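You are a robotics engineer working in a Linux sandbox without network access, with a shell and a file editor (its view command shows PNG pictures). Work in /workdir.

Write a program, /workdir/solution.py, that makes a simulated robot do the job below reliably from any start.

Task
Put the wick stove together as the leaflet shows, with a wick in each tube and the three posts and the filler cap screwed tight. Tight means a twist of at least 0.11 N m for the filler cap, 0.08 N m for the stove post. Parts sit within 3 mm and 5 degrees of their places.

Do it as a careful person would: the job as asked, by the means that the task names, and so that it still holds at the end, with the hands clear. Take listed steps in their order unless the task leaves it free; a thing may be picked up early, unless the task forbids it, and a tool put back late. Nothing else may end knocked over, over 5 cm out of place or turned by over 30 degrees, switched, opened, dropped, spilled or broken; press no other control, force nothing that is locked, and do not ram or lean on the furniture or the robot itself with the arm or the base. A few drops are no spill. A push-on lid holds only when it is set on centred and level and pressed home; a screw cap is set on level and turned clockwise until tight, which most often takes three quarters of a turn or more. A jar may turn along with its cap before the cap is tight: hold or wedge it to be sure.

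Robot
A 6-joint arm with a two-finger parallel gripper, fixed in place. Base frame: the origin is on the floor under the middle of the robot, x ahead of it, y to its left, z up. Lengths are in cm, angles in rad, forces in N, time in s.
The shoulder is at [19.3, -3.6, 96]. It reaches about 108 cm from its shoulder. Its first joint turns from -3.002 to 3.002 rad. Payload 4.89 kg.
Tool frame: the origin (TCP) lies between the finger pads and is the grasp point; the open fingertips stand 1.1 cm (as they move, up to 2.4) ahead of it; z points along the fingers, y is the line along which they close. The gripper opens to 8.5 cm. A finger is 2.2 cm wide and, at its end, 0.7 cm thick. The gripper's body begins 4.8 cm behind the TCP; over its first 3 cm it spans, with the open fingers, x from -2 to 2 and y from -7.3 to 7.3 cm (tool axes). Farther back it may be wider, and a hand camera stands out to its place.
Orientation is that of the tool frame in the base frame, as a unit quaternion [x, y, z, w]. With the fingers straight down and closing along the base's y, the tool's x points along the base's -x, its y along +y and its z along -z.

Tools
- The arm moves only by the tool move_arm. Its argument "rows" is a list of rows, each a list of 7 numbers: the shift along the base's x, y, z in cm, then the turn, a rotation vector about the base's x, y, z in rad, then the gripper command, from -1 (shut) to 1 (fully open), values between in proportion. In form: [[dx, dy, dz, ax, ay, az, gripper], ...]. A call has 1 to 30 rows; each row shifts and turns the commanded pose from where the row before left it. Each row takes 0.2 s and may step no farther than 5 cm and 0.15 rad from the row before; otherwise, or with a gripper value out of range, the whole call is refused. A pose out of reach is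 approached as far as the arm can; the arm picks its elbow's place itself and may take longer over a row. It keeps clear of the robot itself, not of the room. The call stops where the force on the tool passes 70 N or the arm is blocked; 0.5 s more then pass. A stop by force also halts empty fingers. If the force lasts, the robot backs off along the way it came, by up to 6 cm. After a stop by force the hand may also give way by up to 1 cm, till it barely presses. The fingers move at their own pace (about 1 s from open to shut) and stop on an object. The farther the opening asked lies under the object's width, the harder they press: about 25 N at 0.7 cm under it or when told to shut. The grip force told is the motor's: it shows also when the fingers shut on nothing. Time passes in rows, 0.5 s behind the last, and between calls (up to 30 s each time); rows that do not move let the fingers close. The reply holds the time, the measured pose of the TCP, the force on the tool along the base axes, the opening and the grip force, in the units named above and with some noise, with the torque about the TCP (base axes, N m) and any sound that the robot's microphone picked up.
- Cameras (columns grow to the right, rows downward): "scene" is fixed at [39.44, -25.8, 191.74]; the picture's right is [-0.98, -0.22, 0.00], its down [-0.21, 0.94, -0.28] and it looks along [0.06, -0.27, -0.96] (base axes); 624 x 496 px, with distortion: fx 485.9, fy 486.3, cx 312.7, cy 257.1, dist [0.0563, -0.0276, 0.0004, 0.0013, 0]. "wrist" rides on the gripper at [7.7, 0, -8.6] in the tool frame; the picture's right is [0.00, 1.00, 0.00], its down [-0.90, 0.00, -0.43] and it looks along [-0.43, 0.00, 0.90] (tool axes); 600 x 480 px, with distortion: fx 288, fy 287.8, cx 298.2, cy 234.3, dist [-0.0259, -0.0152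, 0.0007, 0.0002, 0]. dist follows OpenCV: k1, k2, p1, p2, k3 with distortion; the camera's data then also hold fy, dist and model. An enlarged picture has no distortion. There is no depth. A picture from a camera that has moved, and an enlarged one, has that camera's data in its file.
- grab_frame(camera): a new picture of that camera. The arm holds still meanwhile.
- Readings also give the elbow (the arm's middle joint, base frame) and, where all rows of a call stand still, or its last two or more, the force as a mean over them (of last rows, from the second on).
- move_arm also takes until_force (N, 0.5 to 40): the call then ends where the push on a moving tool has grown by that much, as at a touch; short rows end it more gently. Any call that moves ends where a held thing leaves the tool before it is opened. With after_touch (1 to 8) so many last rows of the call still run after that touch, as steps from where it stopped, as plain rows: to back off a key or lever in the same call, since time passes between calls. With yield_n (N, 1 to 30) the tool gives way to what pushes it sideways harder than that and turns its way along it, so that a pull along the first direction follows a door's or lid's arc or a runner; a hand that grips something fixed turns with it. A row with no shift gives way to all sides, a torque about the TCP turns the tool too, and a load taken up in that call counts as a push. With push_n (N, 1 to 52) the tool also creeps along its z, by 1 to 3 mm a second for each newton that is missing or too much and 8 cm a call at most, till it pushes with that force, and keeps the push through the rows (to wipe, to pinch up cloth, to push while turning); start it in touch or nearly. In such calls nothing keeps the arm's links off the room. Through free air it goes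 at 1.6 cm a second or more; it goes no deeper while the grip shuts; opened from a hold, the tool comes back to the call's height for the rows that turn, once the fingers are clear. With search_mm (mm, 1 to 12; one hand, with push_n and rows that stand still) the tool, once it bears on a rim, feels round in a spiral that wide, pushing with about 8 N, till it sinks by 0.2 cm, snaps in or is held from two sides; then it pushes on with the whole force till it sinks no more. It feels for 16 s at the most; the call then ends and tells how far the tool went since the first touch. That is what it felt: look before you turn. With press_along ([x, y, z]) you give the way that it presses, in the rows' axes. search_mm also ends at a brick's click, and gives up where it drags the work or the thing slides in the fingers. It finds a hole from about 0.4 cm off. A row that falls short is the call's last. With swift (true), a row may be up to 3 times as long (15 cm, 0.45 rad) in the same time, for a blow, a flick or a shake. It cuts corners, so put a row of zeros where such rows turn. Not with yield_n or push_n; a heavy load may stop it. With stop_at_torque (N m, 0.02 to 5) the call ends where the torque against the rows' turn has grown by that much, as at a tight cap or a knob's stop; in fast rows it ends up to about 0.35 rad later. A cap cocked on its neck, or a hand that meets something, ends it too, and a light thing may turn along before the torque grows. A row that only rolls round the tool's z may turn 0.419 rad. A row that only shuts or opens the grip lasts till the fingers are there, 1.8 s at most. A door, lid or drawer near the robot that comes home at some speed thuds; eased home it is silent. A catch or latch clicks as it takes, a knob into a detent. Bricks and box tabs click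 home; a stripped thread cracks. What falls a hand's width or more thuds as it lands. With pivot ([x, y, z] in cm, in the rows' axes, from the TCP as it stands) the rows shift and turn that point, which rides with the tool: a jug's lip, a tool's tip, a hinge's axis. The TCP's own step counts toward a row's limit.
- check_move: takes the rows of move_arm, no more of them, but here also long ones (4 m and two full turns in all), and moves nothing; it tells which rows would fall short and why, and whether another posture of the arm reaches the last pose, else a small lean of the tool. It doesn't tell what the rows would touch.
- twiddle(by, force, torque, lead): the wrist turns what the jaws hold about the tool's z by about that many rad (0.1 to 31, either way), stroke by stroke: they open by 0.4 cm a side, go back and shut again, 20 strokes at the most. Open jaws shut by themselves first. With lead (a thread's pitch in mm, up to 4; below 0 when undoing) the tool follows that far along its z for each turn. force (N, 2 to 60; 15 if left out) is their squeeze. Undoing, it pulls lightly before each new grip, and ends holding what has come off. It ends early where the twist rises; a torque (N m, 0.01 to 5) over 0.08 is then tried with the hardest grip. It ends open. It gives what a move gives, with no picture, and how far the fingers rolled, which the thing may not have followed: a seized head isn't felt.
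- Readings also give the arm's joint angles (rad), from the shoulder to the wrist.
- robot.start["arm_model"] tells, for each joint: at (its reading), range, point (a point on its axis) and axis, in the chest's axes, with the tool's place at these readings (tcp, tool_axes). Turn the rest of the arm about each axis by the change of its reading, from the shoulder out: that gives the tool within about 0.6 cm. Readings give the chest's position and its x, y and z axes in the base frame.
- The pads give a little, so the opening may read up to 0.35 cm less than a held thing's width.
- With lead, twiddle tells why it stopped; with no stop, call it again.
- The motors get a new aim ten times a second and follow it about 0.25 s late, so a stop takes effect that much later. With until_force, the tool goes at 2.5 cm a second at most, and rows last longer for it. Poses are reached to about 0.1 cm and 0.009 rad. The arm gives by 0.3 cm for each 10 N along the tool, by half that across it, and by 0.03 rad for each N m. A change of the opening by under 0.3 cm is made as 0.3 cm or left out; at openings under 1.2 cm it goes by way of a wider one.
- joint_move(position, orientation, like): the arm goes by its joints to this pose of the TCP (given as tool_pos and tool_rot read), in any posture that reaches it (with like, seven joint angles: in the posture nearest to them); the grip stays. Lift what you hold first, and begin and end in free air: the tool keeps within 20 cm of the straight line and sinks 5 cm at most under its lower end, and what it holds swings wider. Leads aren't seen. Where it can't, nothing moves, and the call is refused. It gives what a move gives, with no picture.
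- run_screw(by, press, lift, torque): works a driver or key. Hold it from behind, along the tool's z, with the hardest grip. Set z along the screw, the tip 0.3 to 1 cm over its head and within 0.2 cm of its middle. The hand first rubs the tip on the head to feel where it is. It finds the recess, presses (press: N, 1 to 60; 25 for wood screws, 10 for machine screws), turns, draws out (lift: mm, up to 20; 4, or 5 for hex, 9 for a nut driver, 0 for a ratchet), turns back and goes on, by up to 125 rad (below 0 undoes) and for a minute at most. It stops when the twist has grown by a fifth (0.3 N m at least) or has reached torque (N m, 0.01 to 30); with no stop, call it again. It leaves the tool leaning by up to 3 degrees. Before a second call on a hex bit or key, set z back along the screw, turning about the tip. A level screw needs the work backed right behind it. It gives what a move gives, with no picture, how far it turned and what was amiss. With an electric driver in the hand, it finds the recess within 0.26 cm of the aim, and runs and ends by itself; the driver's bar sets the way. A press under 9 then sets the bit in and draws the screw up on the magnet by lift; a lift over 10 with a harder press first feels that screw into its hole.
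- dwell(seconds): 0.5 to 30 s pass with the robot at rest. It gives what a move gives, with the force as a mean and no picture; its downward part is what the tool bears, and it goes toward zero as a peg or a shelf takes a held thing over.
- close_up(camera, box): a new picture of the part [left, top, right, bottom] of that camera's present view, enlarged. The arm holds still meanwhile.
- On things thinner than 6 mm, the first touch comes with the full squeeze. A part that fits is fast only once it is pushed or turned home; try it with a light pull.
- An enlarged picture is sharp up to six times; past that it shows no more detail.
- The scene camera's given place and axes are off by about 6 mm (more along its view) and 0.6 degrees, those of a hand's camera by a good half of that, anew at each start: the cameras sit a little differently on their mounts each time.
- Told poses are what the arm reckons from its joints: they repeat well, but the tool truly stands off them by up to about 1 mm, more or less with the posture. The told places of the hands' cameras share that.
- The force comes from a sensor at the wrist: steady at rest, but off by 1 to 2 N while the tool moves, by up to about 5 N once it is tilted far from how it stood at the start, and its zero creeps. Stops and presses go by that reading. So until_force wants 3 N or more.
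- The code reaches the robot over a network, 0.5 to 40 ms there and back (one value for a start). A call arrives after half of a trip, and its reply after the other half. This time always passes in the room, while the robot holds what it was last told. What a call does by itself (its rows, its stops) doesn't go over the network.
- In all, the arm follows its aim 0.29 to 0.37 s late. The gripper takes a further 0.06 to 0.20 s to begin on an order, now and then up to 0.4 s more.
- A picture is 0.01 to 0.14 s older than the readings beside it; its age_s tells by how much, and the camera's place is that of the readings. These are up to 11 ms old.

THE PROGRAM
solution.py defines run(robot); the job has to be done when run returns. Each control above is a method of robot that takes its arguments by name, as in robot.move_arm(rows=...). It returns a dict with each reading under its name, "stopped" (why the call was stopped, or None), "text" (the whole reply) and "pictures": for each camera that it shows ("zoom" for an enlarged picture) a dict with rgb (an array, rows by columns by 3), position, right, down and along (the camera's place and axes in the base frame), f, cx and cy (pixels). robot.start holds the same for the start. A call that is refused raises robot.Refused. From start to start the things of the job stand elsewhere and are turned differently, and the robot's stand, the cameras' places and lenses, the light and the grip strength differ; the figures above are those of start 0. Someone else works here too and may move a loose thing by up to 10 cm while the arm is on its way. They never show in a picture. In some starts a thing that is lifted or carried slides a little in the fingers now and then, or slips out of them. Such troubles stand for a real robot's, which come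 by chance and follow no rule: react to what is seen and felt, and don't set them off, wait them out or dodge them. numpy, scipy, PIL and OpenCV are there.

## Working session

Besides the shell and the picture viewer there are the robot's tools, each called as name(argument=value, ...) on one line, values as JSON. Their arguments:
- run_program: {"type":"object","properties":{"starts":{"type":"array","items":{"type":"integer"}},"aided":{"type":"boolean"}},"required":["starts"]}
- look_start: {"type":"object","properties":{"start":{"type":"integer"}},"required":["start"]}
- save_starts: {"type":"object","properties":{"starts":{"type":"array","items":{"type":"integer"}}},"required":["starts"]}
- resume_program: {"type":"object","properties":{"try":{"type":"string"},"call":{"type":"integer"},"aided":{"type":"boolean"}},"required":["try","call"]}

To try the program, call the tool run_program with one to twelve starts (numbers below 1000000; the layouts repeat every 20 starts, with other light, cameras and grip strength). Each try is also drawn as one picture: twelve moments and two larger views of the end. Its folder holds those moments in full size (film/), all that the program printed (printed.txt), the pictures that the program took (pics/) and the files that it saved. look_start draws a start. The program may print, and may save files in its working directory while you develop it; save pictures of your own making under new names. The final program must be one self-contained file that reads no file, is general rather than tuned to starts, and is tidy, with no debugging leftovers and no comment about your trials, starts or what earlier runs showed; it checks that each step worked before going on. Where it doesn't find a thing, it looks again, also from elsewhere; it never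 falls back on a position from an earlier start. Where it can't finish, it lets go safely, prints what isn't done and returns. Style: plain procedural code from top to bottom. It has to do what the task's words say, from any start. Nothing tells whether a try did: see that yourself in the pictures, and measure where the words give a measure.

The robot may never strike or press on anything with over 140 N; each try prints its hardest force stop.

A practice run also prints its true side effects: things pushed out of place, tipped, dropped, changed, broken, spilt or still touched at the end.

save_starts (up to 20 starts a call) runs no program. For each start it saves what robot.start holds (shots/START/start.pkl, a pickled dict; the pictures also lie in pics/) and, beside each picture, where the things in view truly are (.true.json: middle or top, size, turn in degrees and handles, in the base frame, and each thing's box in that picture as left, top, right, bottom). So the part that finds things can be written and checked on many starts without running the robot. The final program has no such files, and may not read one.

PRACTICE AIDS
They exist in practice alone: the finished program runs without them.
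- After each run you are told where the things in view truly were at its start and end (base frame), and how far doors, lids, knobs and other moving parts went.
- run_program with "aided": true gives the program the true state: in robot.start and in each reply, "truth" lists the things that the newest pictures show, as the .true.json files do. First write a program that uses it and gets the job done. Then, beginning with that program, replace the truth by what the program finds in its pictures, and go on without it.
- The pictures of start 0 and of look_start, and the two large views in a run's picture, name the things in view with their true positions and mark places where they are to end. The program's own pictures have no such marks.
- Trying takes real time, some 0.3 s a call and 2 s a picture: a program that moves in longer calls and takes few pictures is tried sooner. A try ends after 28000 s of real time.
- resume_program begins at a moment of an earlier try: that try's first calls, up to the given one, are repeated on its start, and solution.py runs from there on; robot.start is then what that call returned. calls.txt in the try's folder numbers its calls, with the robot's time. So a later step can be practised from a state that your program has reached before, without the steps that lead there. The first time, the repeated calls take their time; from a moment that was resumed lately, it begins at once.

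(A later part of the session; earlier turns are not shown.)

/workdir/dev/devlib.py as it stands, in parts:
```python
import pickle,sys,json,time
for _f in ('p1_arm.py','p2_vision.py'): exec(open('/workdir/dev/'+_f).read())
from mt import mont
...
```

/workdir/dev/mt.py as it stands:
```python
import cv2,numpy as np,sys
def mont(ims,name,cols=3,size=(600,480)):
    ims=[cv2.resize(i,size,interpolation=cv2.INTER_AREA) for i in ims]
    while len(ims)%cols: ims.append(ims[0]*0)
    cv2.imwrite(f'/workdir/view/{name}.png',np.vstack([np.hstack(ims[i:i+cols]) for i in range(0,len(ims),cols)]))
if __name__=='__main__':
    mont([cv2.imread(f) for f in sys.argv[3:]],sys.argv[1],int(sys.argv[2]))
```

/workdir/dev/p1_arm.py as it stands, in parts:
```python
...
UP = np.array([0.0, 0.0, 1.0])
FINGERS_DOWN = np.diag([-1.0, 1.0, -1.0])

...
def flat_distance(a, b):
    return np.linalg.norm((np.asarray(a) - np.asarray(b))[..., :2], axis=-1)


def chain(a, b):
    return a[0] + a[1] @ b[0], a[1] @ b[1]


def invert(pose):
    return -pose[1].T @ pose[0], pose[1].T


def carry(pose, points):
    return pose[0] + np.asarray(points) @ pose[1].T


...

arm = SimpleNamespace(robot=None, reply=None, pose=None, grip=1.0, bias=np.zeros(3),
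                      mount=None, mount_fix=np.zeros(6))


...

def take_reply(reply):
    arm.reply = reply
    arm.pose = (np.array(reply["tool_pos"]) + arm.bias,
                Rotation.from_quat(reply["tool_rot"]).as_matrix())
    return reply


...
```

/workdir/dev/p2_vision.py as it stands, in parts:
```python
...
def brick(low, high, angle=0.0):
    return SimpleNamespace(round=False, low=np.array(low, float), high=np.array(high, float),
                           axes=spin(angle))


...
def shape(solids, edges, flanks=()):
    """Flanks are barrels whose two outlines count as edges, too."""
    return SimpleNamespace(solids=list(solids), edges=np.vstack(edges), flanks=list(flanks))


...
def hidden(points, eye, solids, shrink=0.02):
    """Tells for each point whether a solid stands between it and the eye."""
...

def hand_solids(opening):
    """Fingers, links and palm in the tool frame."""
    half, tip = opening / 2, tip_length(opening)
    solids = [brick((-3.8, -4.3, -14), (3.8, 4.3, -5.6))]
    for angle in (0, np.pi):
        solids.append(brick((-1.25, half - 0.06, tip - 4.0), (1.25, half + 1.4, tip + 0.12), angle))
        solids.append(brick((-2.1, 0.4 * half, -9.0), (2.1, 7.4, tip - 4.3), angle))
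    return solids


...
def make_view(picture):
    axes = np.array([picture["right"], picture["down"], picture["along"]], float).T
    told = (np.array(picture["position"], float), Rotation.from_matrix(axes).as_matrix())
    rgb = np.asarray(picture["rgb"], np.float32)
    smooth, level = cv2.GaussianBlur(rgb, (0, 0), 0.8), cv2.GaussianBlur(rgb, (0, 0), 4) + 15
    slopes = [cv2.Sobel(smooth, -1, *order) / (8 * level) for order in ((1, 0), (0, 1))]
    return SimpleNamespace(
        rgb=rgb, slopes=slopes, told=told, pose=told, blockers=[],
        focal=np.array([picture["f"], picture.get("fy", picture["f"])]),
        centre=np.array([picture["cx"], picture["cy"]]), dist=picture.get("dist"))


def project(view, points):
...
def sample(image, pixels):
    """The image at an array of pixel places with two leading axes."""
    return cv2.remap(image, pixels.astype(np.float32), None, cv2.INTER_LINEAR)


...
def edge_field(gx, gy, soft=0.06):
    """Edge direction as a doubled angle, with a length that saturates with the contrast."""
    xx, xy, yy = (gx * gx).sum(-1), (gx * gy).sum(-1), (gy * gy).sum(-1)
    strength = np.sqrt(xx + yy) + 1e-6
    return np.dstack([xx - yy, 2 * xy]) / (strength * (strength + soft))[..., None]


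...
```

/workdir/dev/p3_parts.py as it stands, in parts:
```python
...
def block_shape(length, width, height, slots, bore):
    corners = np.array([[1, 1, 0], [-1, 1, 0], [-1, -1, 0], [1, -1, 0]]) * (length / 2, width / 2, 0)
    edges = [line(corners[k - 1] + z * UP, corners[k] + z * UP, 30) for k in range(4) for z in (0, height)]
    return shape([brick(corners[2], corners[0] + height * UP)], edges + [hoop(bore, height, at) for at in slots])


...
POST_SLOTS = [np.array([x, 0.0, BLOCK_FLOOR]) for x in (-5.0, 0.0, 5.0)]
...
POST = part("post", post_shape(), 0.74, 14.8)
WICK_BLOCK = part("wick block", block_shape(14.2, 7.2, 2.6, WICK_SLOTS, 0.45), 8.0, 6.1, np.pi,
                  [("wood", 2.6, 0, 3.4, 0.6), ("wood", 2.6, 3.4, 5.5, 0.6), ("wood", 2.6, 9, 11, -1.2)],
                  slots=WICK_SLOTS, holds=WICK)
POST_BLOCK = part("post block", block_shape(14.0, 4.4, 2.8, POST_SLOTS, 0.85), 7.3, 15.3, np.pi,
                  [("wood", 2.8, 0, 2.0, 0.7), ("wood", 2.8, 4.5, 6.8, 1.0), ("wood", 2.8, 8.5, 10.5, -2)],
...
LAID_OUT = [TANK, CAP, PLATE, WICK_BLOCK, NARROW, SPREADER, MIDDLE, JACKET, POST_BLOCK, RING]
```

View /workdir/view/ov.png

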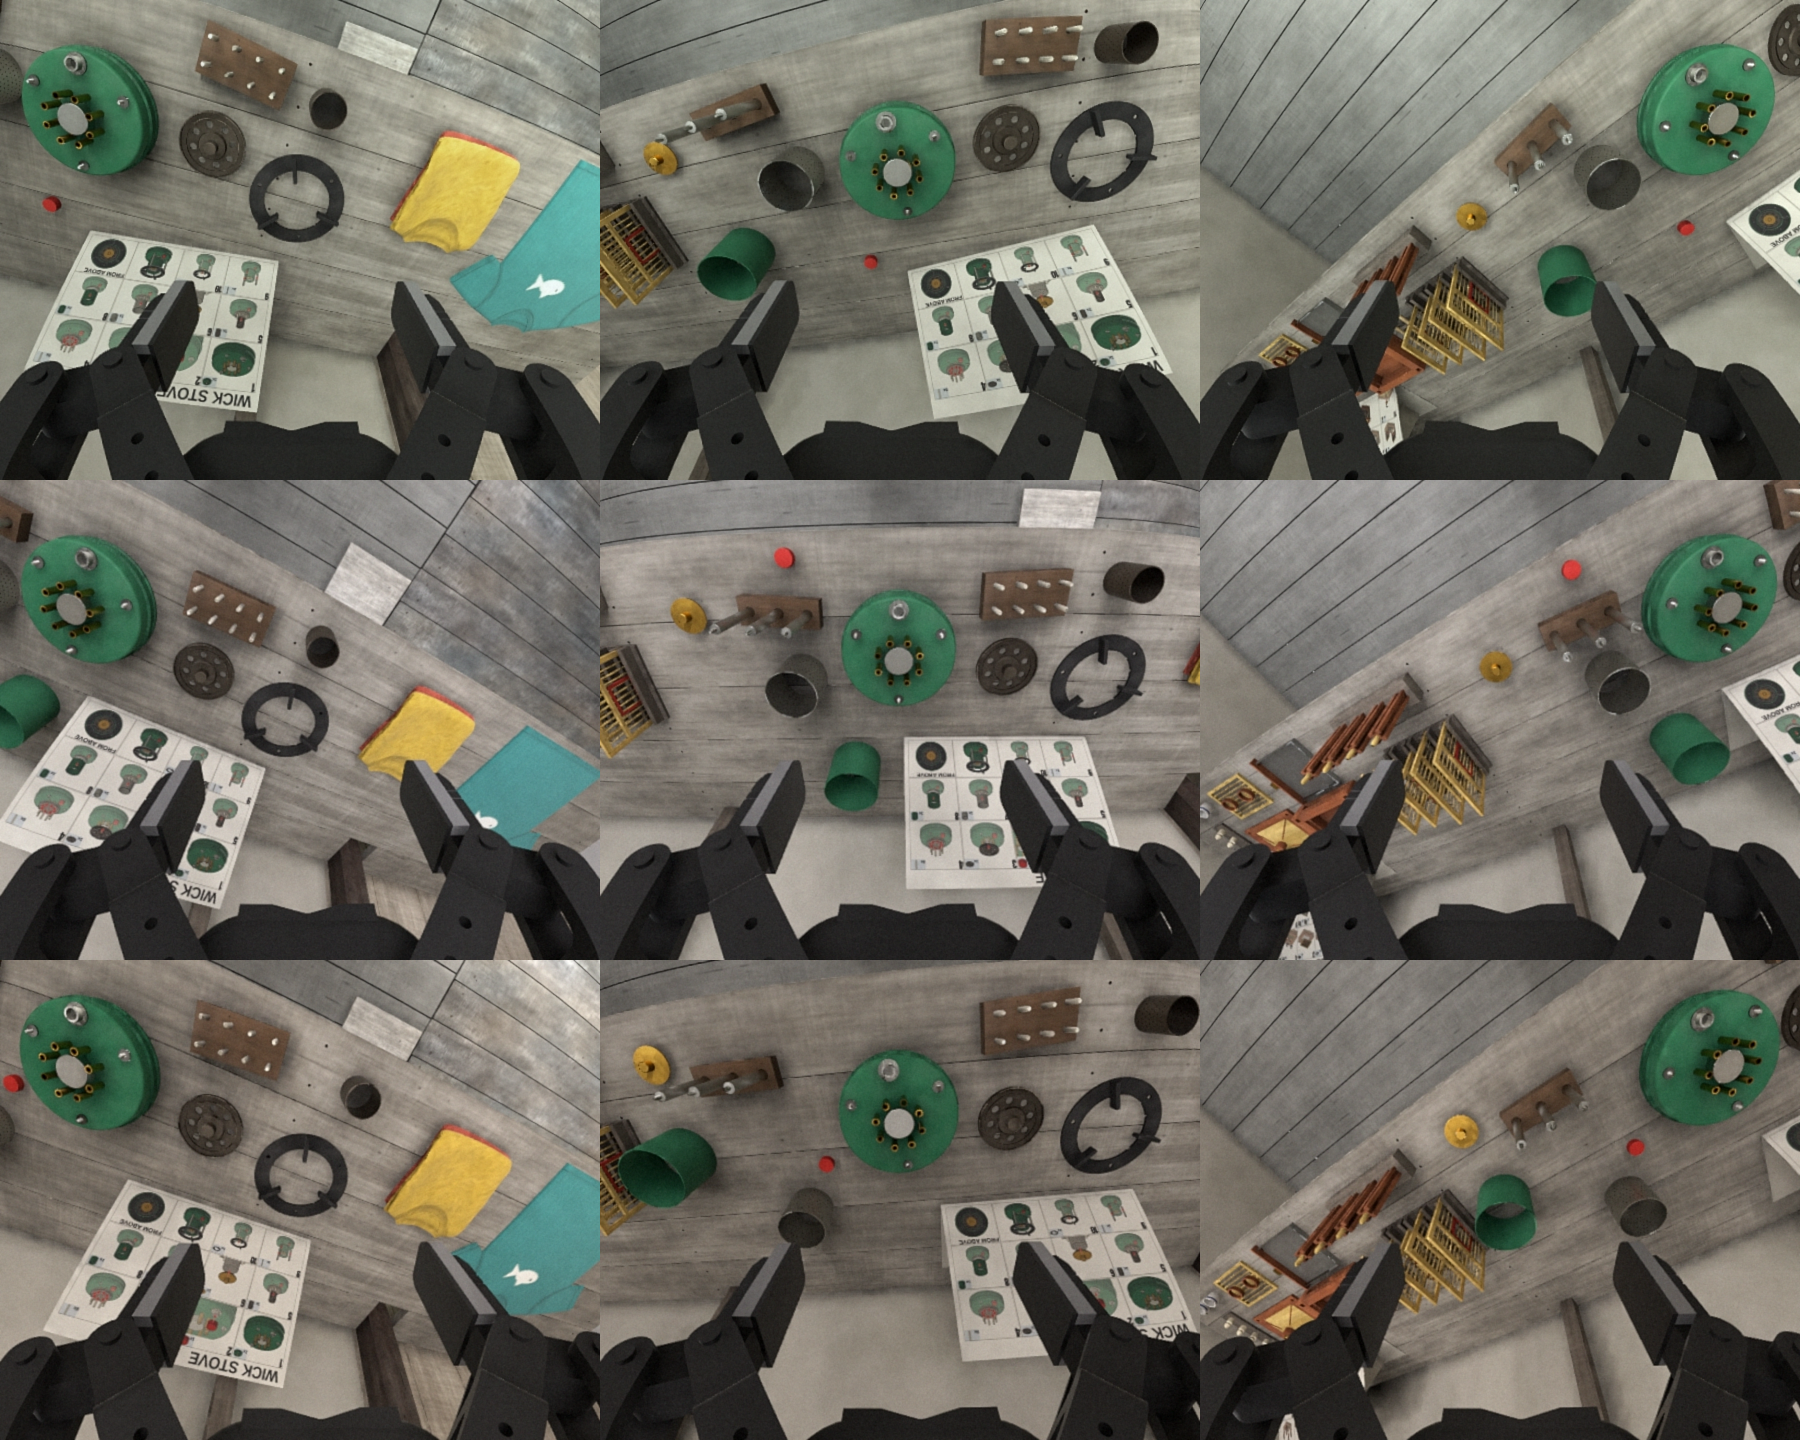

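```bash
cd /workdir/dev; python3 - <<'E'
s=open('p3_parts.py').read()
s=s.replace("block_shape(14.2, 7.2, 2.6,","block_shape(14.6, 7.6, 2.55,").replace("block_shape(14.0, 4.4, 2.8, POST_SLOTS, 0.85)","block_shape(14.0, 5.0, 2.8, POST_SLOTS, 0.87)")
open('p3_parts.py','w').write(s)
E
cat > p4_find.py <<'E'
# ---------------------------------------------------------------- spotting parts from afar

CELL = 0.5


def soft_step(value, low, high):
    return np.clip((value - low) / (high - low), 0, 1)


def colour_masks(view):
    """How much each pixel looks like each colour; most of any view is grey."""
    logs = np.log(cv2.GaussianBlur(view.rgb, (0, 0), 0.8) + 8)
    light = logs.mean(2)
    lit = light > np.percentile(light, 35)
    red, green, blue = np.moveaxis(logs - np.median((logs - light[..., None])[lit], axis=0), 2, 0)
    dim = np.median(light[lit]) - light
    return {
        "green": soft_step(green - red, 0.15, 0.4) * soft_step(green - blue, 0.08, 0.2),
        "red": soft_step(red - green, 0.7, 1.0),
        "yellow": soft_step(green - blue, 0.4, 0.7) * soft_step(red - green, 0.0, 0.1) * soft_step(red - green, 0.7, 0.5),
        "wood": soft_step(red - green, 0.12, 0.22) * soft_step(red - blue, 1.0, 0.8) * soft_step(dim, 1.4, 1.1),
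        "dark": soft_step(dim, 0.35, 0.75) * soft_step(np.abs(red - green), 0.35, 0.2)}


def annulus(inner, outer, twist=0):
    """A mean over a ring of cells; with a twist of 2 it answers to edges that run round it."""
    count = int(outer / CELL) + 1
    x, y = np.meshgrid(*[np.arange(-count, count + 1) * CELL] * 2)
    band = soft_step(np.hypot(x, y), inner - CELL, inner) * soft_step(np.hypot(x, y), outer + CELL, outer)
    return band * np.exp(1j * twist * np.arctan2(y, x)) / band.sum()


def spot(views, thing, table, middle, span):
    """The likeliest places of a part within span of middle, best first."""
    offsets = np.arange(-span - 14, span + 14.01, CELL)
    x, y = np.meshgrid(middle[0] + offsets, middle[1] + offsets)
    score = np.zeros(x.shape)
    for kind, height, inner, outer, weight in thing.marks:
        points = np.dstack([x, y, np.full(x.shape, table + height)])
        total, count = np.zeros(x.shape), np.zeros(x.shape)
        for view in views:
            view.masks = view.masks or colour_masks(view)
            pixels = project(view, points)
            free = sample(view.free, pixels)
            if kind == "edge":
                flat = np.log(sample(cv2.GaussianBlur(view.rgb, (0, 0), 0.8), pixels) + 8)
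                field = edge_field(*(cv2.Sobel(flat, -1, *order) / 8 for order in ((1, 0), (0, 1))), 0.1)
                kernel = annulus(inner, outer, 2)
                total += cv2.filter2D(field[..., 0] * free, -1, kernel.real)
                total += cv2.filter2D(field[..., 1] * free, -1, kernel.imag)
            else:
                total += cv2.filter2D(sample(view.masks[kind], pixels) * free, -1, annulus(inner, outer).real)
            count += cv2.filter2D(free, -1, annulus(inner, outer).real)
        score += weight * total / np.maximum(count, 0.7)
    score[np.hypot(x - middle[0], y - middle[1]) > span] = -1
    places = []
    for _ in range(4):
        best = np.unravel_index(score.argmax(), score.shape)
        places.append((np.array([x[best], y[best], table]), score[best]))
        score[np.hypot(x - x[best], y - y[best]) < thing.radius + 2] = -1
    return places


E
cat > t8.py <<'E'
from devlib import *
for f in('p3_parts.py','p4_find.py'): exec(open(f).read())
names={'tank':'stove tank'}
def addfree(v,opening=8.5):
    v.masks=None
    v.free=np.ones(v.rgb.shape[:2],np.float32)
    if v.pose[0][2]<150:
        mount=(np.array([7.684,0.006,-8.607]),np.array([[0,1,0],[-.9026,0,-.4305],[-.4305,0,.9026]]).T)
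        tool=chain(v.pose,invert(mount)); v.blockers=[(tool,hand_solids(opening))]
        u,w=np.meshgrid(np.arange(0,600,4)+1.5,np.arange(0,480,4)+1.5)
        d=np.dstack([(u-v.centre[0])/v.focal[0],(w-v.centre[1])/v.focal[1],np.ones_like(u)]).reshape(-1,3)
        h=hidden(carry(mount,d*40),mount[0],hand_solids(opening)).reshape(u.shape)
        v.free=cv2.resize(1-cv2.dilate(h.astype(np.float32),np.ones((5,5))),(600,480))
if __name__=='__main__':
  for st in (0,1,7,10,15,18):
    L=pickle.load(open(f'../runs/009_start{st}/log.pkl','rb'))
    V=[make_view(l[3]) for l in L if l[0]=='over']
    for v in V: addfree(v)
    T={}
    for l in L:
        if l[0]=='truth':
            for t in l[1]: T.setdefault(t['name'],[]).append(t['centre'])
    T={k:np.unique(np.array(v),axis=0).mean(0) for k,v in T.items()}
    if st==0:
        print(T.keys())
        ims=[(v.rgb[...,::-1]*(.5+.5*v.free[...,None])+(1-v.free[...,None])*[0,0,80]).astype(np.uint8) for v in V]
        for v in V:
            m=colour_masks(v); ims.append((np.dstack([m['dark'],m['green'],m['wood']])*255).astype(np.uint8))
        mont(ims,'m',3)
    t0=time.time(); out=[]
    for p in LAID_OUT:
        c=spot(V,p,73,T['stove tank'],60)
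        tn={'tank':'stove tank','wick block':'stiff wick','post block':'stove post'}.get(p.name,p.name)
        e=[flat_distance(x[0],T[tn]) if tn in T else -1 for x in c]
        out.append(f"{p.name[:6]} {e[0]:.1f} {c[0][1]:.2f}/{c[1][1]:.2f}")
    print(st,' | '.join(out),round(time.time()-t0,1))
E
python3 t8.py
```

```text
dict_keys(['stove tank', 'burner plate', 'stiff wick', 'narrow chimney', 'middle chimney', 'green jacket', 'flame spreader', 'pan ring', 'filler cap', 'stove post'])
0 tank 0.5 0.83/0.56 | filler 0.6 0.75/0.01 | burner 0.1 1.00/0.59 | wick b 1.3 0.44/0.27 | narrow 0.4 1.20/0.68 | flame  0.3 0.78/0.18 | middle 0.2 0.97/0.57 | green  0.4 1.05/0.51 | post b 48.8 0.53/0.36 | pan ri 0.6 0.94/0.28 1.6
1 tank 0.7 0.84/0.47 | filler 0.1 0.73/0.03 | burner 0.4 1.07/0.53 | wick b 0.5 0.43/0.34 | narrow 0.1 1.17/0.68 | flame  0.5 0.79/0.04 | middle 0.5 0.99/0.59 | green  0.8 0.97/0.54 | post b -1.0 0.52/0.48 | pan ri 0.7 0.94/0.31 1.6
7 tank 0.7 0.86/0.27 | filler 0.4 0.80/0.02 | burner 0.4 1.06/0.51 | wick b 0.7 0.49/0.31 | narrow 0.8 1.14/0.81 | flame  0.1 0.83/0.08 | middle 0.1 0.93/0.60 | green  0.4 0.99/0.58 | post b -1.0 0.58/0.40 | pan ri 0.9 0.93/0.28 1.6
10 tank 0.5 0.88/0.26 | filler 0.4 0.84/0.02 | burner 0.2 1.06/0.51 | wick b 1.5 0.50/0.32 | narrow 0.5 1.15/1.00 | flame  0.3 0.83/0.03 | middle 0.6 1.01/0.69 | green  0.6 0.94/0.56 | post b 44.0 0.59/0.45 | pan ri 0.3 0.97/0.28 1.6
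15 tank 0.7 0.79/0.43 | filler 0.6 0.59/0.02 | burner 0.3 0.99/0.52 | wick b 0.5 0.42/0.32 | narrow 0.8 1.07/0.73 | flame  0.3 0.78/0.08 | middle 0.4 0.97/0.69 | green  0.7 0.88/0.51 | post b -1.0 0.54/0.51 | pan ri 0.8 0.90/0.27 1.6
18 tank 1.1 0.84/0.27 | filler 0.9 0.72/0.00 | burner 0.8 1.12/0.48 | wick b 0.7 0.47/0.36 | narrow 0.4 1.17/0.60 | flame  1.1 0.79/0.15 | middle 0.6 1.00/0.50 | green  1.3 0.89/0.54 | post b -1.0 0.57/0.51 | pan ri 0.4 0.95/0.29 1.6
```

View /workdir/view/m.png

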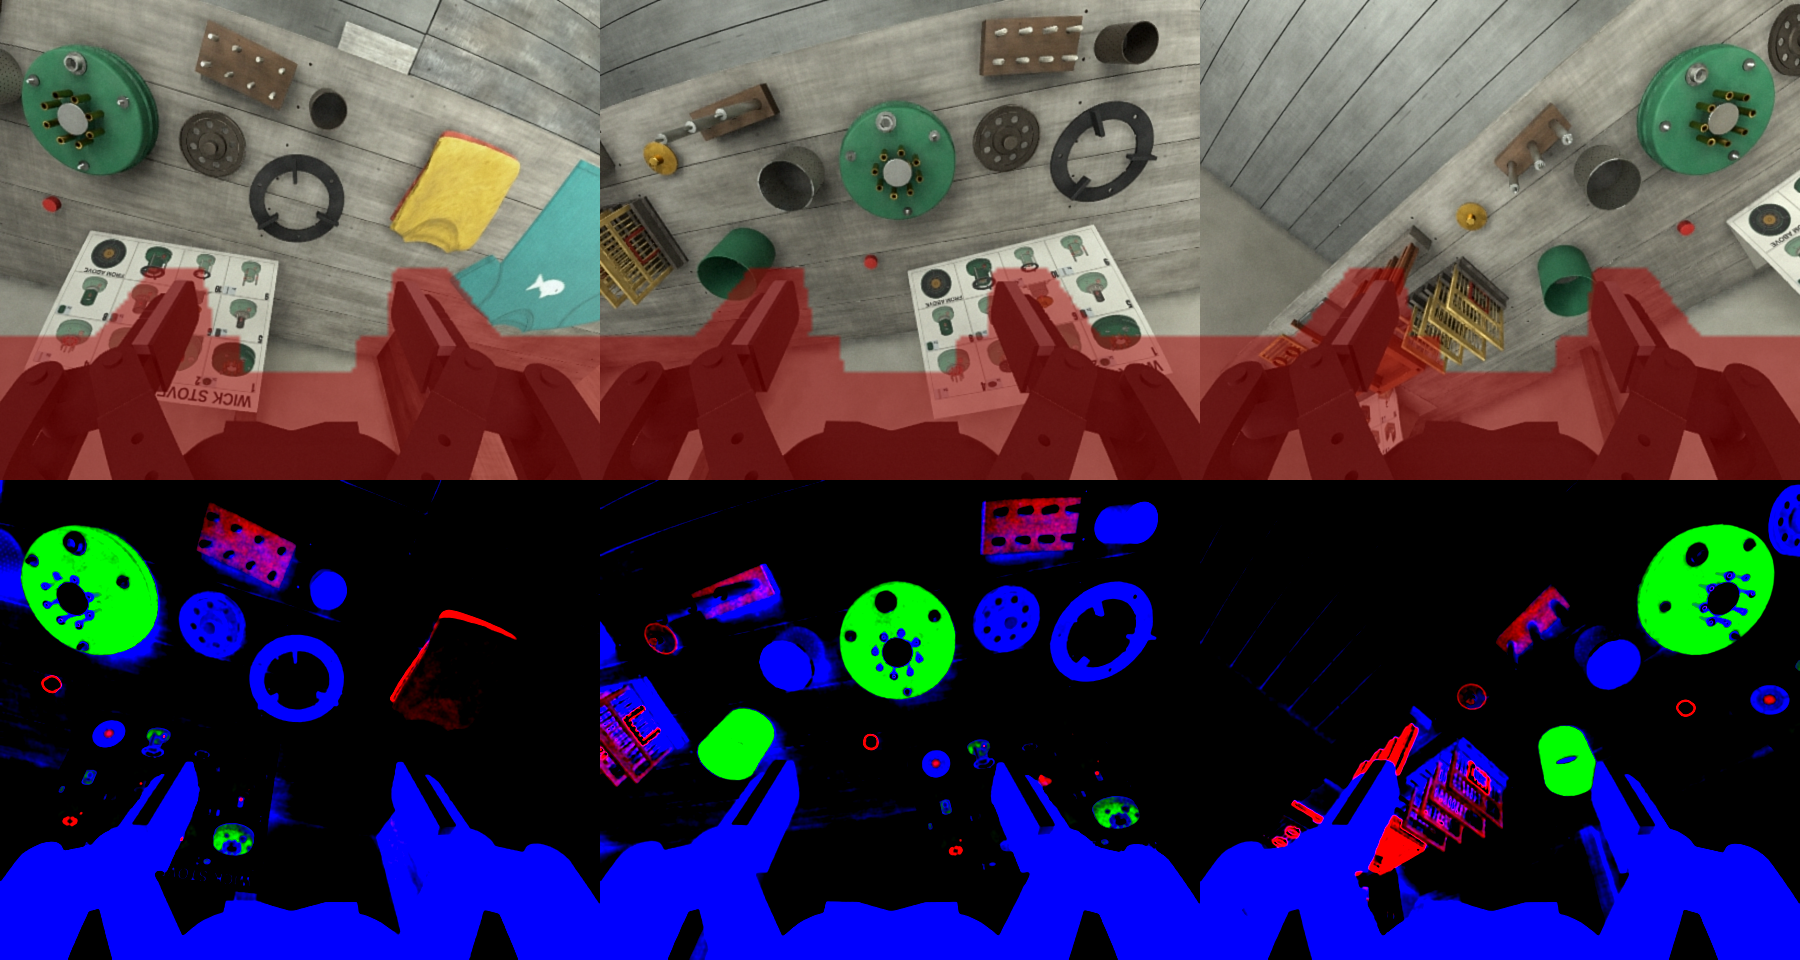

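```bash
cd /workdir/dev; cat t2.py | head -60; cat ../runs/009_start0/calls.txt | head -8; python3 - <<'E'
from devlib import *
L=pickle.load(open('../runs/008_start14/log.pkl','rb'))
for l in L[:3]:
    p=l[3]; print(l[:2],{k:(v if k!='rgb' else v.shape) for k,v in p.items()})
L=pickle.load(open('../runs/009_start0/log.pkl','rb'))
p=L[0][3]; print({k:(v if k!='rgb' else v.shape) for k,v in p.items()})
s=pickle.load(open('../shots/0/start.pkl','rb')); print({k:(v if k not in('pictures','arm_model','text') else '..') for k,v in s.items()})
E
cat probe2.py | head -50
```

```text
from geo import *
import sys
np.set_printoptions(suppress=True,precision=4,linewidth=200)
def tubes(v,c0,a0):
    im=cv2.GaussianBlur(v['rgb'].astype(np.float32),(0,0),0.8); red=im[...,0].copy()
    he=np.zeros(6)
    # ortho match
    o=ortho(v,c0,82.2,5.5,0.025,he).astype(np.float32)
    t=np.zeros((61,61),np.float32); rr=np.hypot(*np.mgrid[-30:31,-30:31])*0.025
    t[(rr>0.42)&(rr<0.55)]=1; t/=t.sum(); d=(rr<0.35)*1.; t-=(d/d.sum()).astype(np.float32)
    m=cv2.filter2D(o[...,0]-0.5*o[...,2],-1,t)
    out=[]
    for k in range(8):
        a=a0+k*np.pi/4; i,j=int((5.5-3.7*np.sin(a))/0.025),int((5.5+3.7*np.cos(a))/0.025)
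        w=m[i-30:i+31,j-30:j+31]; di,dj=np.unravel_index(w.argmax(),w.shape)
        p=np.array([c0[0]-5.5+(j+dj-30)*0.025,c0[1]+5.5-(i+di-30)*0.025,82.2])
        for it in range(3):
            an=np.arange(48)*2*np.pi/48; r=np.arange(0.3,0.7,0.005); u=np.stack([np.cos(an),np.sin(an),0*an],-1)
            uv=proj(v,p+u[:,None]*r[None,:,None],he).astype(np.float32)
            pr=cv2.remap(red,uv[...,0],uv[...,1],cv2.INTER_CUBIC)
            g=cv2.GaussianBlur(np.gradient(pr,axis=1),(9,1),2)
            A=np.c_[u[:,:2],np.ones(48)]
            s=least_squares(lambda x:A@x-r[g.argmax(1)],[0,0,.4],loss='cauchy',f_scale=0.01).x
            s2=least_squares(lambda x:A@x-r[g.argmin(1)],[0,0,.56],loss='cauchy',f_scale=0.01).x
            p[:2]+=(s[:2]+s2[:2])/2
        out.append(proj(v,p,he))
    return np.array(out)
Rc=np.array([[0,1,0],[-0.9026,0,-0.4305],[-0.4305,0,0.9026]])
for st,c0,yw in ((2,[57.3,-50.7],-141),(7,[59.9,-54.4],-137),(14,[40.6,-49.6],-138)):
    log=pickle.load(open(f'../runs/006_start{st}/log.pkl','rb'))
    V=[mkview(l[3]) for l in log]; a0=np.radians(yw+22.5)
    obs=[tubes(v,c0,a0) for v in V]
    def res(x,sel,fixr):
        he=x[:6]; a=x[9]+np.arange(8)*np.pi/4
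        P=x[6:9]+Rot.from_rotvec([x[11],x[12],0]).apply(x[10]*np.stack([np.cos(a),np.sin(a),0*a],-1))
        return np.r_[np.concatenate([(proj(V[i],P,he)-obs[i]).ravel() for i in sel]),x[:3]/3,(x[10]-3.7)*fixr]
    print('start',st,c0)
    for sel in (range(25),range(19)):
        s=least_squares(res,np.r_[np.zeros(6),c0,82.2,a0,3.7,0,0],args=(sel,0),loss='soft_l1')
        print(s.x,np.degrees(s.x[9]-a0).round(2),s.fun[:-4].std().round(2))
        if len(sel)>20: print(s.fun[:-4].reshape(-1,8,2).mean(1).round(1).tolist()); he=s.x[:6]; pickle.dump(s.x,open(f'cal{st}.pkl','wb'))
    A=[];b=[];w=[]
    for l in log:
        z=l[3]; R=(Rc.T@np.array([z['right'],z['down'],z['along']])).T; Rq=Rot.from_quat(l[2]).as_matrix()
        A.append(np.c_[R,np.eye(3)]); b.append(z['position']-l[1]); w.append(np.r_[Rot.from_matrix(R@Rq.T).as_rotvec(),Rot.from_matrix(R@l[5].T).as_rotvec()])
    x=np.linalg.lstsq(np.vstack(A),np.concatenate(b),rcond=None)[0]
    print('mount,bias',x,(np.vstack(A)@x-np.concatenate(b)).std(),'rot',np.mean(w[:19],0),np.std(w[:19],0))
1 1.6 s move_arm
2 5.1 s move_arm
3 5.1 s grab_frame
4 6.1 s dwell
5 8.4 s move_arm
6 8.4 s grab_frame
7 9.4 s dwell
8 11.7 s move_arm
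('plate', 0) {'position': array([ 71.39, -36.99,  95.97]), 'right': array([ 0.311, -0.951,  0.002]), 'down': array([-0.857, -0.28 ,  0.433]), 'along': array([-0.411, -0.136, -0.901]), 'f': 839.4, 'cx': 300.5, 'cy': 240.4, 'age_s': 0.042, 'rgb': (479, 600, 3)}
('plate', 0) {'position': array([ 66.13, -22.28,  92.65]), 'right': array([ 0.97 , -0.244,  0.003]), 'down': array([-0.173, -0.679,  0.713]), 'along': array([-0.173, -0.692, -0.701]), 'f': 914.0, 'cx': 300.6, 'cy': 240.5, 'age_s': 0.037, 'rgb': (479, 600, 3)}
('plate', 0) {'position': array([ 54.52, -32.68,  95.95]), 'right': array([0.731, 0.682, 0.003]), 'down': array([ 0.615, -0.662,  0.429]), 'along': array([ 0.295, -0.312, -0.903]), 'f': 839.4, 'cx': 300.5, 'cy': 240.4, 'age_s': 0.034, 'rgb': (479, 600, 3)}
{'position': array([ 56.87, -26.81, 126.67]), 'right': array([ 0.468,  0.884, -0.002]), 'down': array([ 0.758, -0.401,  0.514]), 'along': array([ 0.454, -0.242, -0.858]), 'f': 288.0, 'cx': 298.2, 'cy': 234.3, 'fy': 287.8, 'dist': array([-0.026, -0.015,  0.001,  0.   ,  0.   ]), 'model': 'radial', 'age_s': 0.031, 'rgb': (480, 600, 3)}
{'stopped': None, 'text': '..', 'clock': 0.0, 'tool_pos': [6.28, -49.94, 107.29], 'tool_rot': [0.001, 1.0, -0.001, 0.0], 'ft_force': [0.0, 0.0, 0.0], 'wrist_torque': [0.0, 0.0, 0.0], 'width': 8.52, 'finger_force': 0.0, 'joint angles': [-1.838, -0.012, 0.0, 1.763, 1.752, 1.571, -1.836], 'elbow': [6.8, 0.3, 138.5], 'chest position': [-0.01, 0.01, 95.99], 'chest axes': [[1.0, 0.0, 0.0], [0.0, 1.0, 0.0], [0.0, 0.0, 1.0]], 'pictures': '..', 'arm_model': '..'}
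import pickle
def run(robot):
    arm.robot=robot; take_reply(robot.start); log=[]
    T={t['name']:np.array(t['centre']) for t in robot.start['truth']}
    move((np.r_[arm.pose[0][:2],106],arm.pose[1]))
    for name,c,rad,d in (('plate',T['burner plate'],6.8,24),('ring',T['pan ring'],10.5,28),('narrow',T['narrow chimney'],5.5,24),('wicks',np.array([48.2,-25.7,77]),4.5,22),('middle',T['middle chimney'],7.5,28),('jacket',T['green jacket'],9,30),('posts',np.array([18.5,-58.2,82]),9,30),('post',np.array([21.9,-54.6,87]),3,22),('cap',T['filler cap'],3.6,33),('spreader',T['flame spreader'],4.5,33)):
        for roll,lean in ((-2,0),(-1,.35),(0,0),(1,.35),(2,0),(2.8,0)):
            R=hand_turn(arm_heading(c)+roll,lean); al=R@[-.43,0,.903]
            p=(c-al*(d+6*lean)-R@[7.7,0,-8.6],R)
            if not reachable(p): continue
            move(p); h=288*rad/(d+6*lean)
            r=robot.close_up(camera='wrist',box=[298-h*1.25,234-h,298+h*1.25,234+h])
            log.append((name,0,0,r['pictures']['zoom']))
        move((np.r_[arm.pose[0][:2],102],hand_turn(heading_of(arm.pose[1]))))
    pickle.dump(log,open('log.pkl','wb'))
```

```bash
cd /workdir; python3 dev/mt.py all 5 $(for i in $(seq 0 19); do echo shots/$i/pics/000_scene.png; done); python3 -c "
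import cv2; i=cv2.imread('view/all.png'); cv2.imwrite('view/all.png',cv2.resize(i,(2000,1280),interpolation=cv2.INTER_AREA))"
```

```text
(no output)
```

View /workdir/view/all.png

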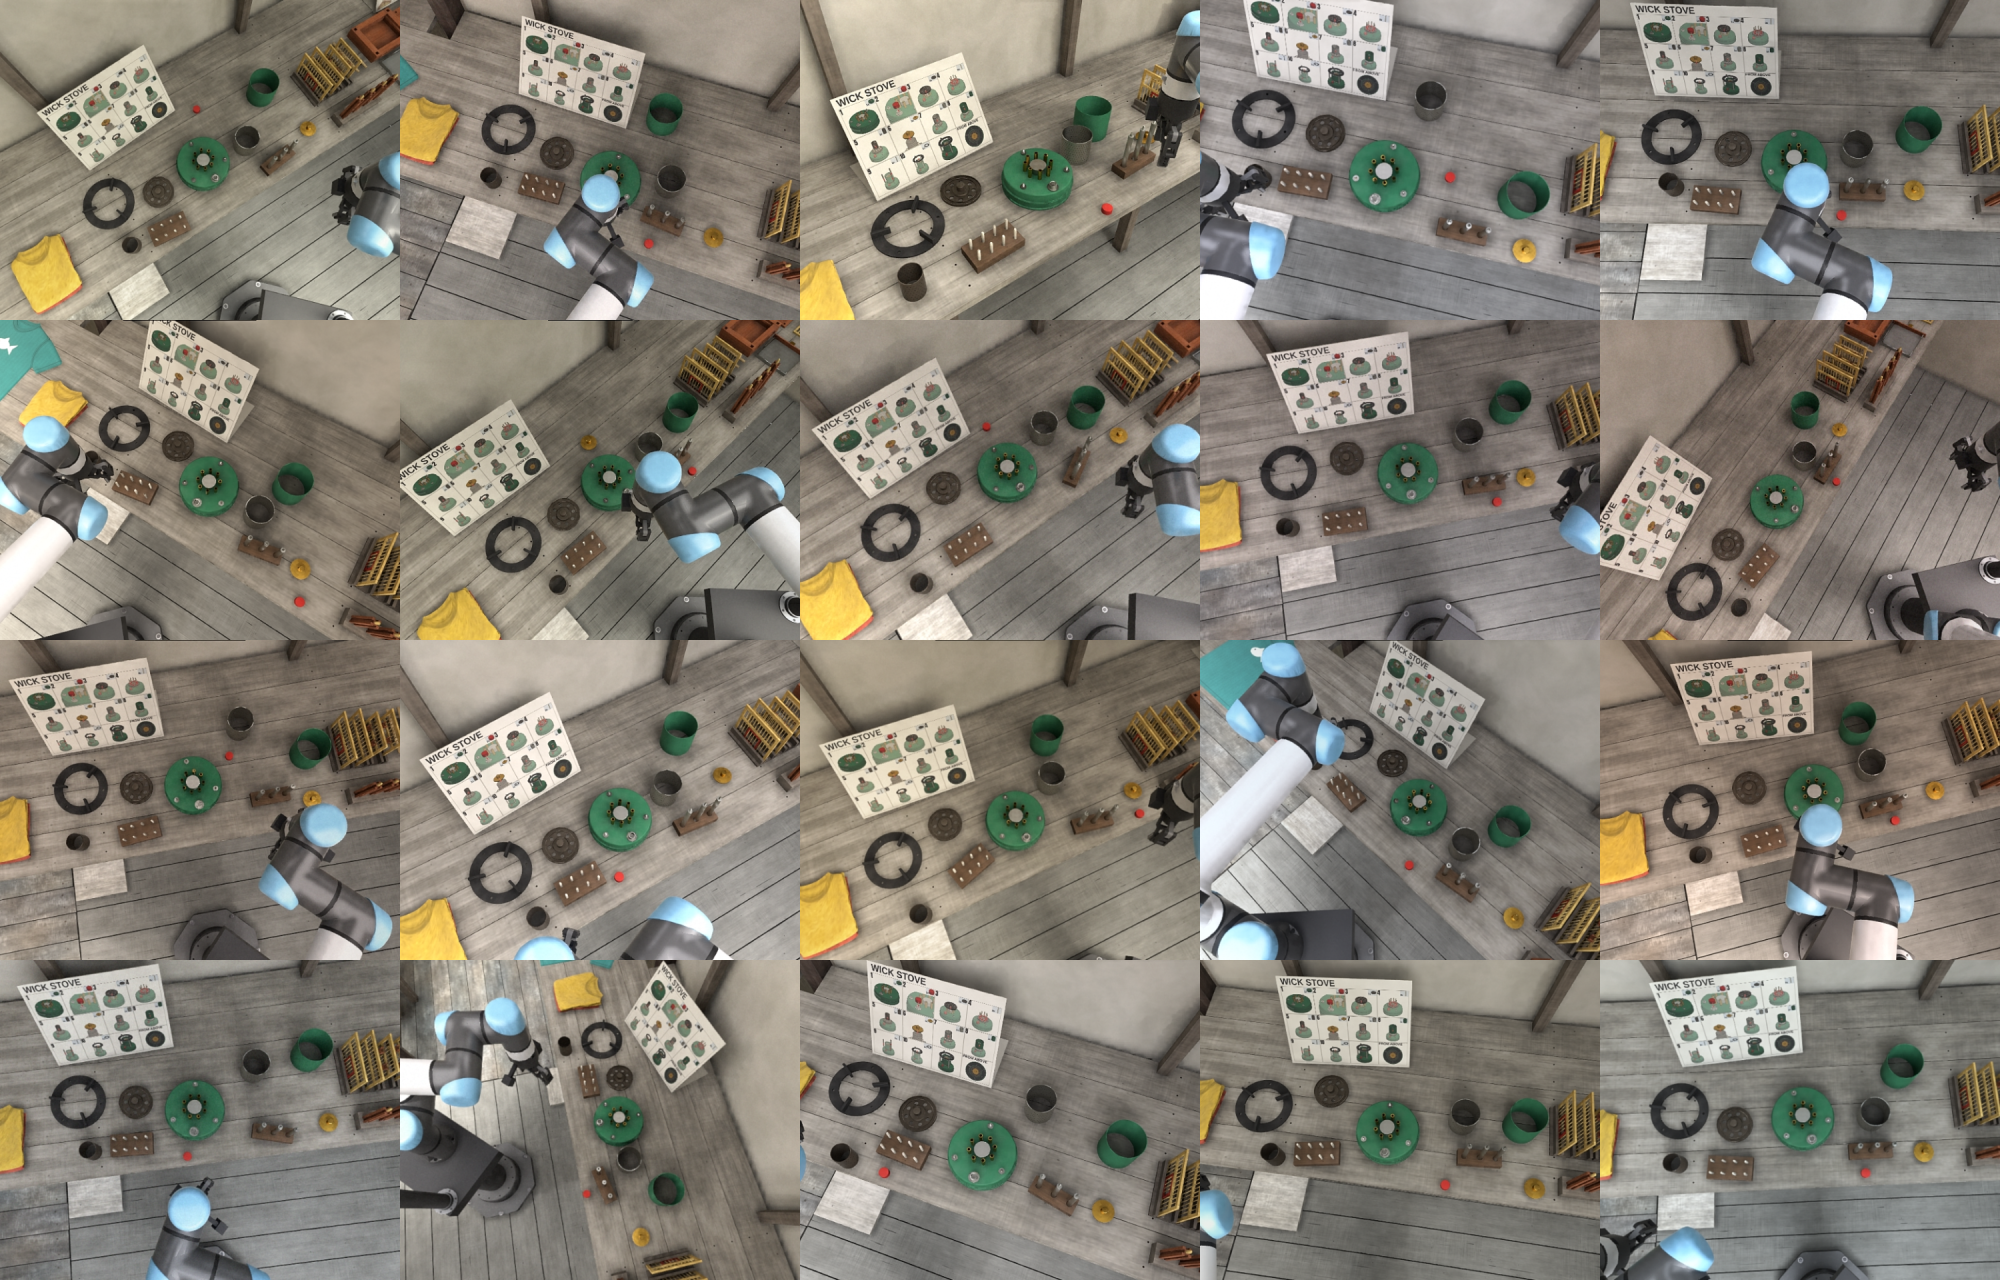

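```bash
cd /workdir; python3 - <<'E'
import json,glob
for r in ('005_start2','007_start2'):
  for f in sorted(glob.glob(f'runs/{r}/pics/*.json'))[:40]:
    j=json.load(open(f))
    if 'cx' in j and (abs(j['cx']-300)>8 or abs(j['cy']-240)>8) and 'scene' not in f: print(f,j)
E
ls runs/005_start2/pics | head; cat runs/005_start2/pics/$(ls runs/005_start2/pics | grep json | sed -n 4p); grep -n "close_up" runs/00[3457]*/solution.py | head
```

```text
runs/007_start2/pics/017_zoom.json {'position': [49.85, 34.74, 158.45], 'right': [-0.9782, -0.2076, 0.0], 'down': [-0.1406, 0.6628, -0.7355], 'along': [0.1527, -0.7195, -0.6775], 'f': 6878.9, 'cx': 2236.3, 'cy': 17.8, 'age_s': 0.101}
runs/007_start2/pics/020_zoom.json {'position': [49.85, 34.74, 158.45], 'right': [-0.9782, -0.2076, 0.0], 'down': [-0.1406, 0.6628, -0.7355], 'along': [0.1527, -0.7195, -0.6775], 'f': 6829.7, 'cx': 2204.8, 'cy': -15.2, 'age_s': 0.104}
runs/007_start2/pics/048_zoom.json {'position': [49.85, 34.74, 158.45], 'right': [-0.9782, -0.2076, 0.0], 'down': [-0.1406, 0.6628, -0.7355], 'along': [0.1527, -0.7195, -0.6775], 'f': 2320.8, 'cx': 1004.3, 'cy': 155.7, 'age_s': 0.111}
runs/007_start2/pics/050_zoom.json {'position': [49.85, 34.74, 158.45], 'right': [-0.9782, -0.2076, 0.0], 'down': [-0.1406, 0.6628, -0.7355], 'along': [0.1527, -0.7195, -0.6775], 'f': 2290.3, 'cx': 986.0, 'cy': 137.8, 'age_s': 0.101}
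runs/007_start2/pics/078_zoom.json {'position': [49.85, 34.74, 158.45], 'right': [-0.9782, -0.2076, 0.0], 'down': [-0.1406, 0.6628, -0.7355], 'along': [0.1527, -0.7195, -0.6775], 'f': 3776.2, 'cx': 1440.3, 'cy': 98.1, 'age_s': 0.121}
runs/007_start2/pics/080_zoom.json {'position': [49.85, 34.74, 158.45], 'right': [-0.9782, -0.2076, 0.0], 'down': [-0.1406, 0.6628, -0.7355], 'along': [0.1527, -0.7195, -0.6775], 'f': 3724.7, 'cx': 1409.9, 'cy': 69.2, 'age_s': 0.091}
runs/007_start2/pics/110_zoom.json {'position': [49.85, 34.74, 158.45], 'right': [-0.9782, -0.2076, 0.0], 'down': [-0.1406, 0.6628, -0.7355], 'along': [0.1527, -0.7195, -0.6775], 'f': 4304.2, 'cx': 1633.0, 'cy': 65.4, 'age_s': 0.119}
runs/007_start2/pics/112_zoom.json {'position': [49.85, 34.74, 158.45], 'right': [-0.9782, -0.2076, 0.0], 'down': [-0.1406, 0.6628, -0.7355], 'along': [0.1527, -0.7195, -0.6775], 'f': 4242.0, 'cx': 1594.4, 'cy': 27.5, 'age_s': 0.089}
runs/007_start2/pics/140_zoom.json {'position': [49.85, 34.74, 158.45], 'right': [-0.9782, -0.2076, 0.0], 'down': [-0.1406, 0.6628, -0.7355], 'along': [0.1527, -0.7195, -0.6775], 'f': 3013.3, 'cx': 1260.2, 'cy': 111.6, 'age_s': 0.091}
runs/007_start2/pics/142_zoom.json {'position': [49.85, 34.74, 158.45], 'right': [-0.9782, -0.2076, 0.0], 'down': [-0.1406, 0.6628, -0.7355], 'along': [0.1527, -0.7195, -0.6775], 'f': 2959.5, 'cx': 1227.4, 'cy': 81.2, 'age_s': 0.111}
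000_scene.json
000_scene.png
000_wrist.json
000_wrist.png
003_zoom.json
003_zoom.png
006_zoom.json
006_zoom.png
008_zoom.json
008_zoom.png
{"position": [48.77, -57.87, 103.83], "right": [-0.6437, 0.7654, -0.001], "down": [0.6905, 0.5814, 0.4304], "along": [0.33, 0.2763, -0.9026], "f": 724.9, "cx": 300.5, "cy": 240.2, "age_s": 0.113}runs/003_start2/solution.py:4:        r = robot.close_up(camera=cam, box=box)
runs/004_start2/solution.py:4:        r = robot.close_up(camera=cam, box=box)
runs/005_start2/solution.py:29:        r=robot.close_up(camera='wrist',box=[298-h*1.25,234-h,298+h*1.25,234+h])
runs/007_start2/solution.py:189:        r=robot.close_up(camera='scene',box=[u-1.25*h,v-h,u+1.25*h,v+h]); log.append((name,arm.pose,r['pictures']['zoom'],arm.reply['width']))
```

```bash
cd /workdir/dev
python3 - <<'E'
s=open('p1_arm.py').read()
s=s.replace('''arm = SimpleNamespace(robot=None, reply=None, pose=None, grip=1.0, bias=np.zeros(3),
                      mount=None, mount_fix=np.zeros(6))
''','''# Mount: the hand camera's told pose on the tool; lens: its true pose, seen from the told one.
# Bias: what brings the tool's readings in line with the camera's.
arm = SimpleNamespace(robot=None, reply=None, pose=None, on=None, grip=1.0,
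                      mount=None, lens=ORIGIN, bias=ORIGIN, optics=None)
''')
s=s.replace('''FINGERS_DOWN =''','''ORIGIN = (np.zeros(3), np.eye(3))
FINGERS_DOWN =''',1)
s=s.replace('''def take_reply(reply):
    arm.reply = reply
    arm.pose = (np.array(reply["tool_pos"]) + arm.bias,
                Rotation.from_quat(reply["tool_rot"]).as_matrix())
    return reply
''','''def read_pose(reply):
    return np.array(reply["tool_pos"], float), Rotation.from_quat(reply["tool_rot"]).as_matrix()


def take_reply(reply):
    position, rotation = read_pose(reply)
    arm.reply, arm.pose = reply, (position + arm.bias[0], arm.bias[1] @ rotation)
    return reply
''')
open('p1_arm.py','w').write(s)
s=open('p2_vision.py').read()
s=s.replace("told=told, pose=told, blockers=[],","told=told, pose=told, blockers=[], masks=None,\n        free=np.ones(rgb.shape[:2], np.float32),")
s=s.replace('''def hand_solids(opening):''','''def distances(points, solids):
    """How far each point lies from the nearest of the solids."""
    nearest = np.full(points.shape[:-1], np.inf)
    for solid in solids:
        if solid.round:
            out = flat_distance(points, solid.at)
            gaps = np.stack([np.maximum(out - solid.radius, solid.bore - out),
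                             np.maximum(points[..., 2] - solid.high, solid.low - points[..., 2])], -1)
        else:
            gaps = np.maximum(points @ solid.axes - solid.high, solid.low - points @ solid.axes)
        nearest = np.minimum(nearest, np.linalg.norm(np.maximum(gaps, 0), axis=-1))
    return nearest


def hand_solids(opening):''')
s=s.replace('''    solids = [brick((-3.8, -4.3, -14), (3.8, 4.3, -5.6))]
    for angle in (0, np.pi):
        solids.append(brick((-1.25, half - 0.06, tip - 4.0), (1.25, half + 1.4, tip + 0.12), angle))
        solids.append(brick((-2.1, 0.4 * half, -9.0), (2.1, 7.4, tip - 4.3), angle))
''','''    solids = [brick((-3.2, -4.0, -14), (3.2, 4.0, -6.5))]
    for angle in (0, np.pi):
        solids.append(brick((-1.2, half - 0.04, tip - 4.0), (1.2, half + 1.35, tip + 0.08), angle))
        solids.append(brick((-2.0, 0.6 * half, -9.0), (2.0, half + 3.4, tip - 4.4), angle))
''')
open('p2_vision.py','w').write(s)
s=open('p4_find.py').read()
s=s.replace('''"wood": soft_step(red - green, 0.12, 0.22) * soft_step(red - blue, 1.0, 0.8) * soft_step(dim, 1.4, 1.1),
        "dark": soft_step(dim, 0.35, 0.75) * soft_step(np.abs(red - green), 0.35, 0.2)}''','''"wood": soft_step(red - green, 0.08, 0.16) * soft_step(red - blue, 0.7, 0.5) * soft_step(dim, 1.2, 0.9),
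        "dark": soft_step(dim, 0.35, 0.75) * soft_step(np.abs(red - green), 0.35, 0.2),
        "bare": soft_step(np.ptp([red, green, blue], axis=0), 0.2, 0.12) * soft_step(dim, 0.8, 0.6)
        * soft_step(dim, -0.3, -0.2)}''')
open('p4_find.py','w').write(s)
E
cat > t9.py <<'E'
from t8 import *
ims=[]
for st in (0,1,7,10,15,18):
    L=pickle.load(open(f'../runs/009_start{st}/log.pkl','rb'))
    V=[make_view(l[3]) for l in L if l[0]=='over']
    for v in V[1:]:
        addfree(v); m=colour_masks(v); ims.append((np.dstack([m['bare']*.7,m['bare']*.7*v.free,np.maximum(m['wood'],m['bare']*.7*v.free)])*255).astype(np.uint8))
mont(ims,'m',4,(480,384))
E
python3 t9.py; python3 t8.py >/dev/null; python3 t9.py
```

```text
(no output)
```

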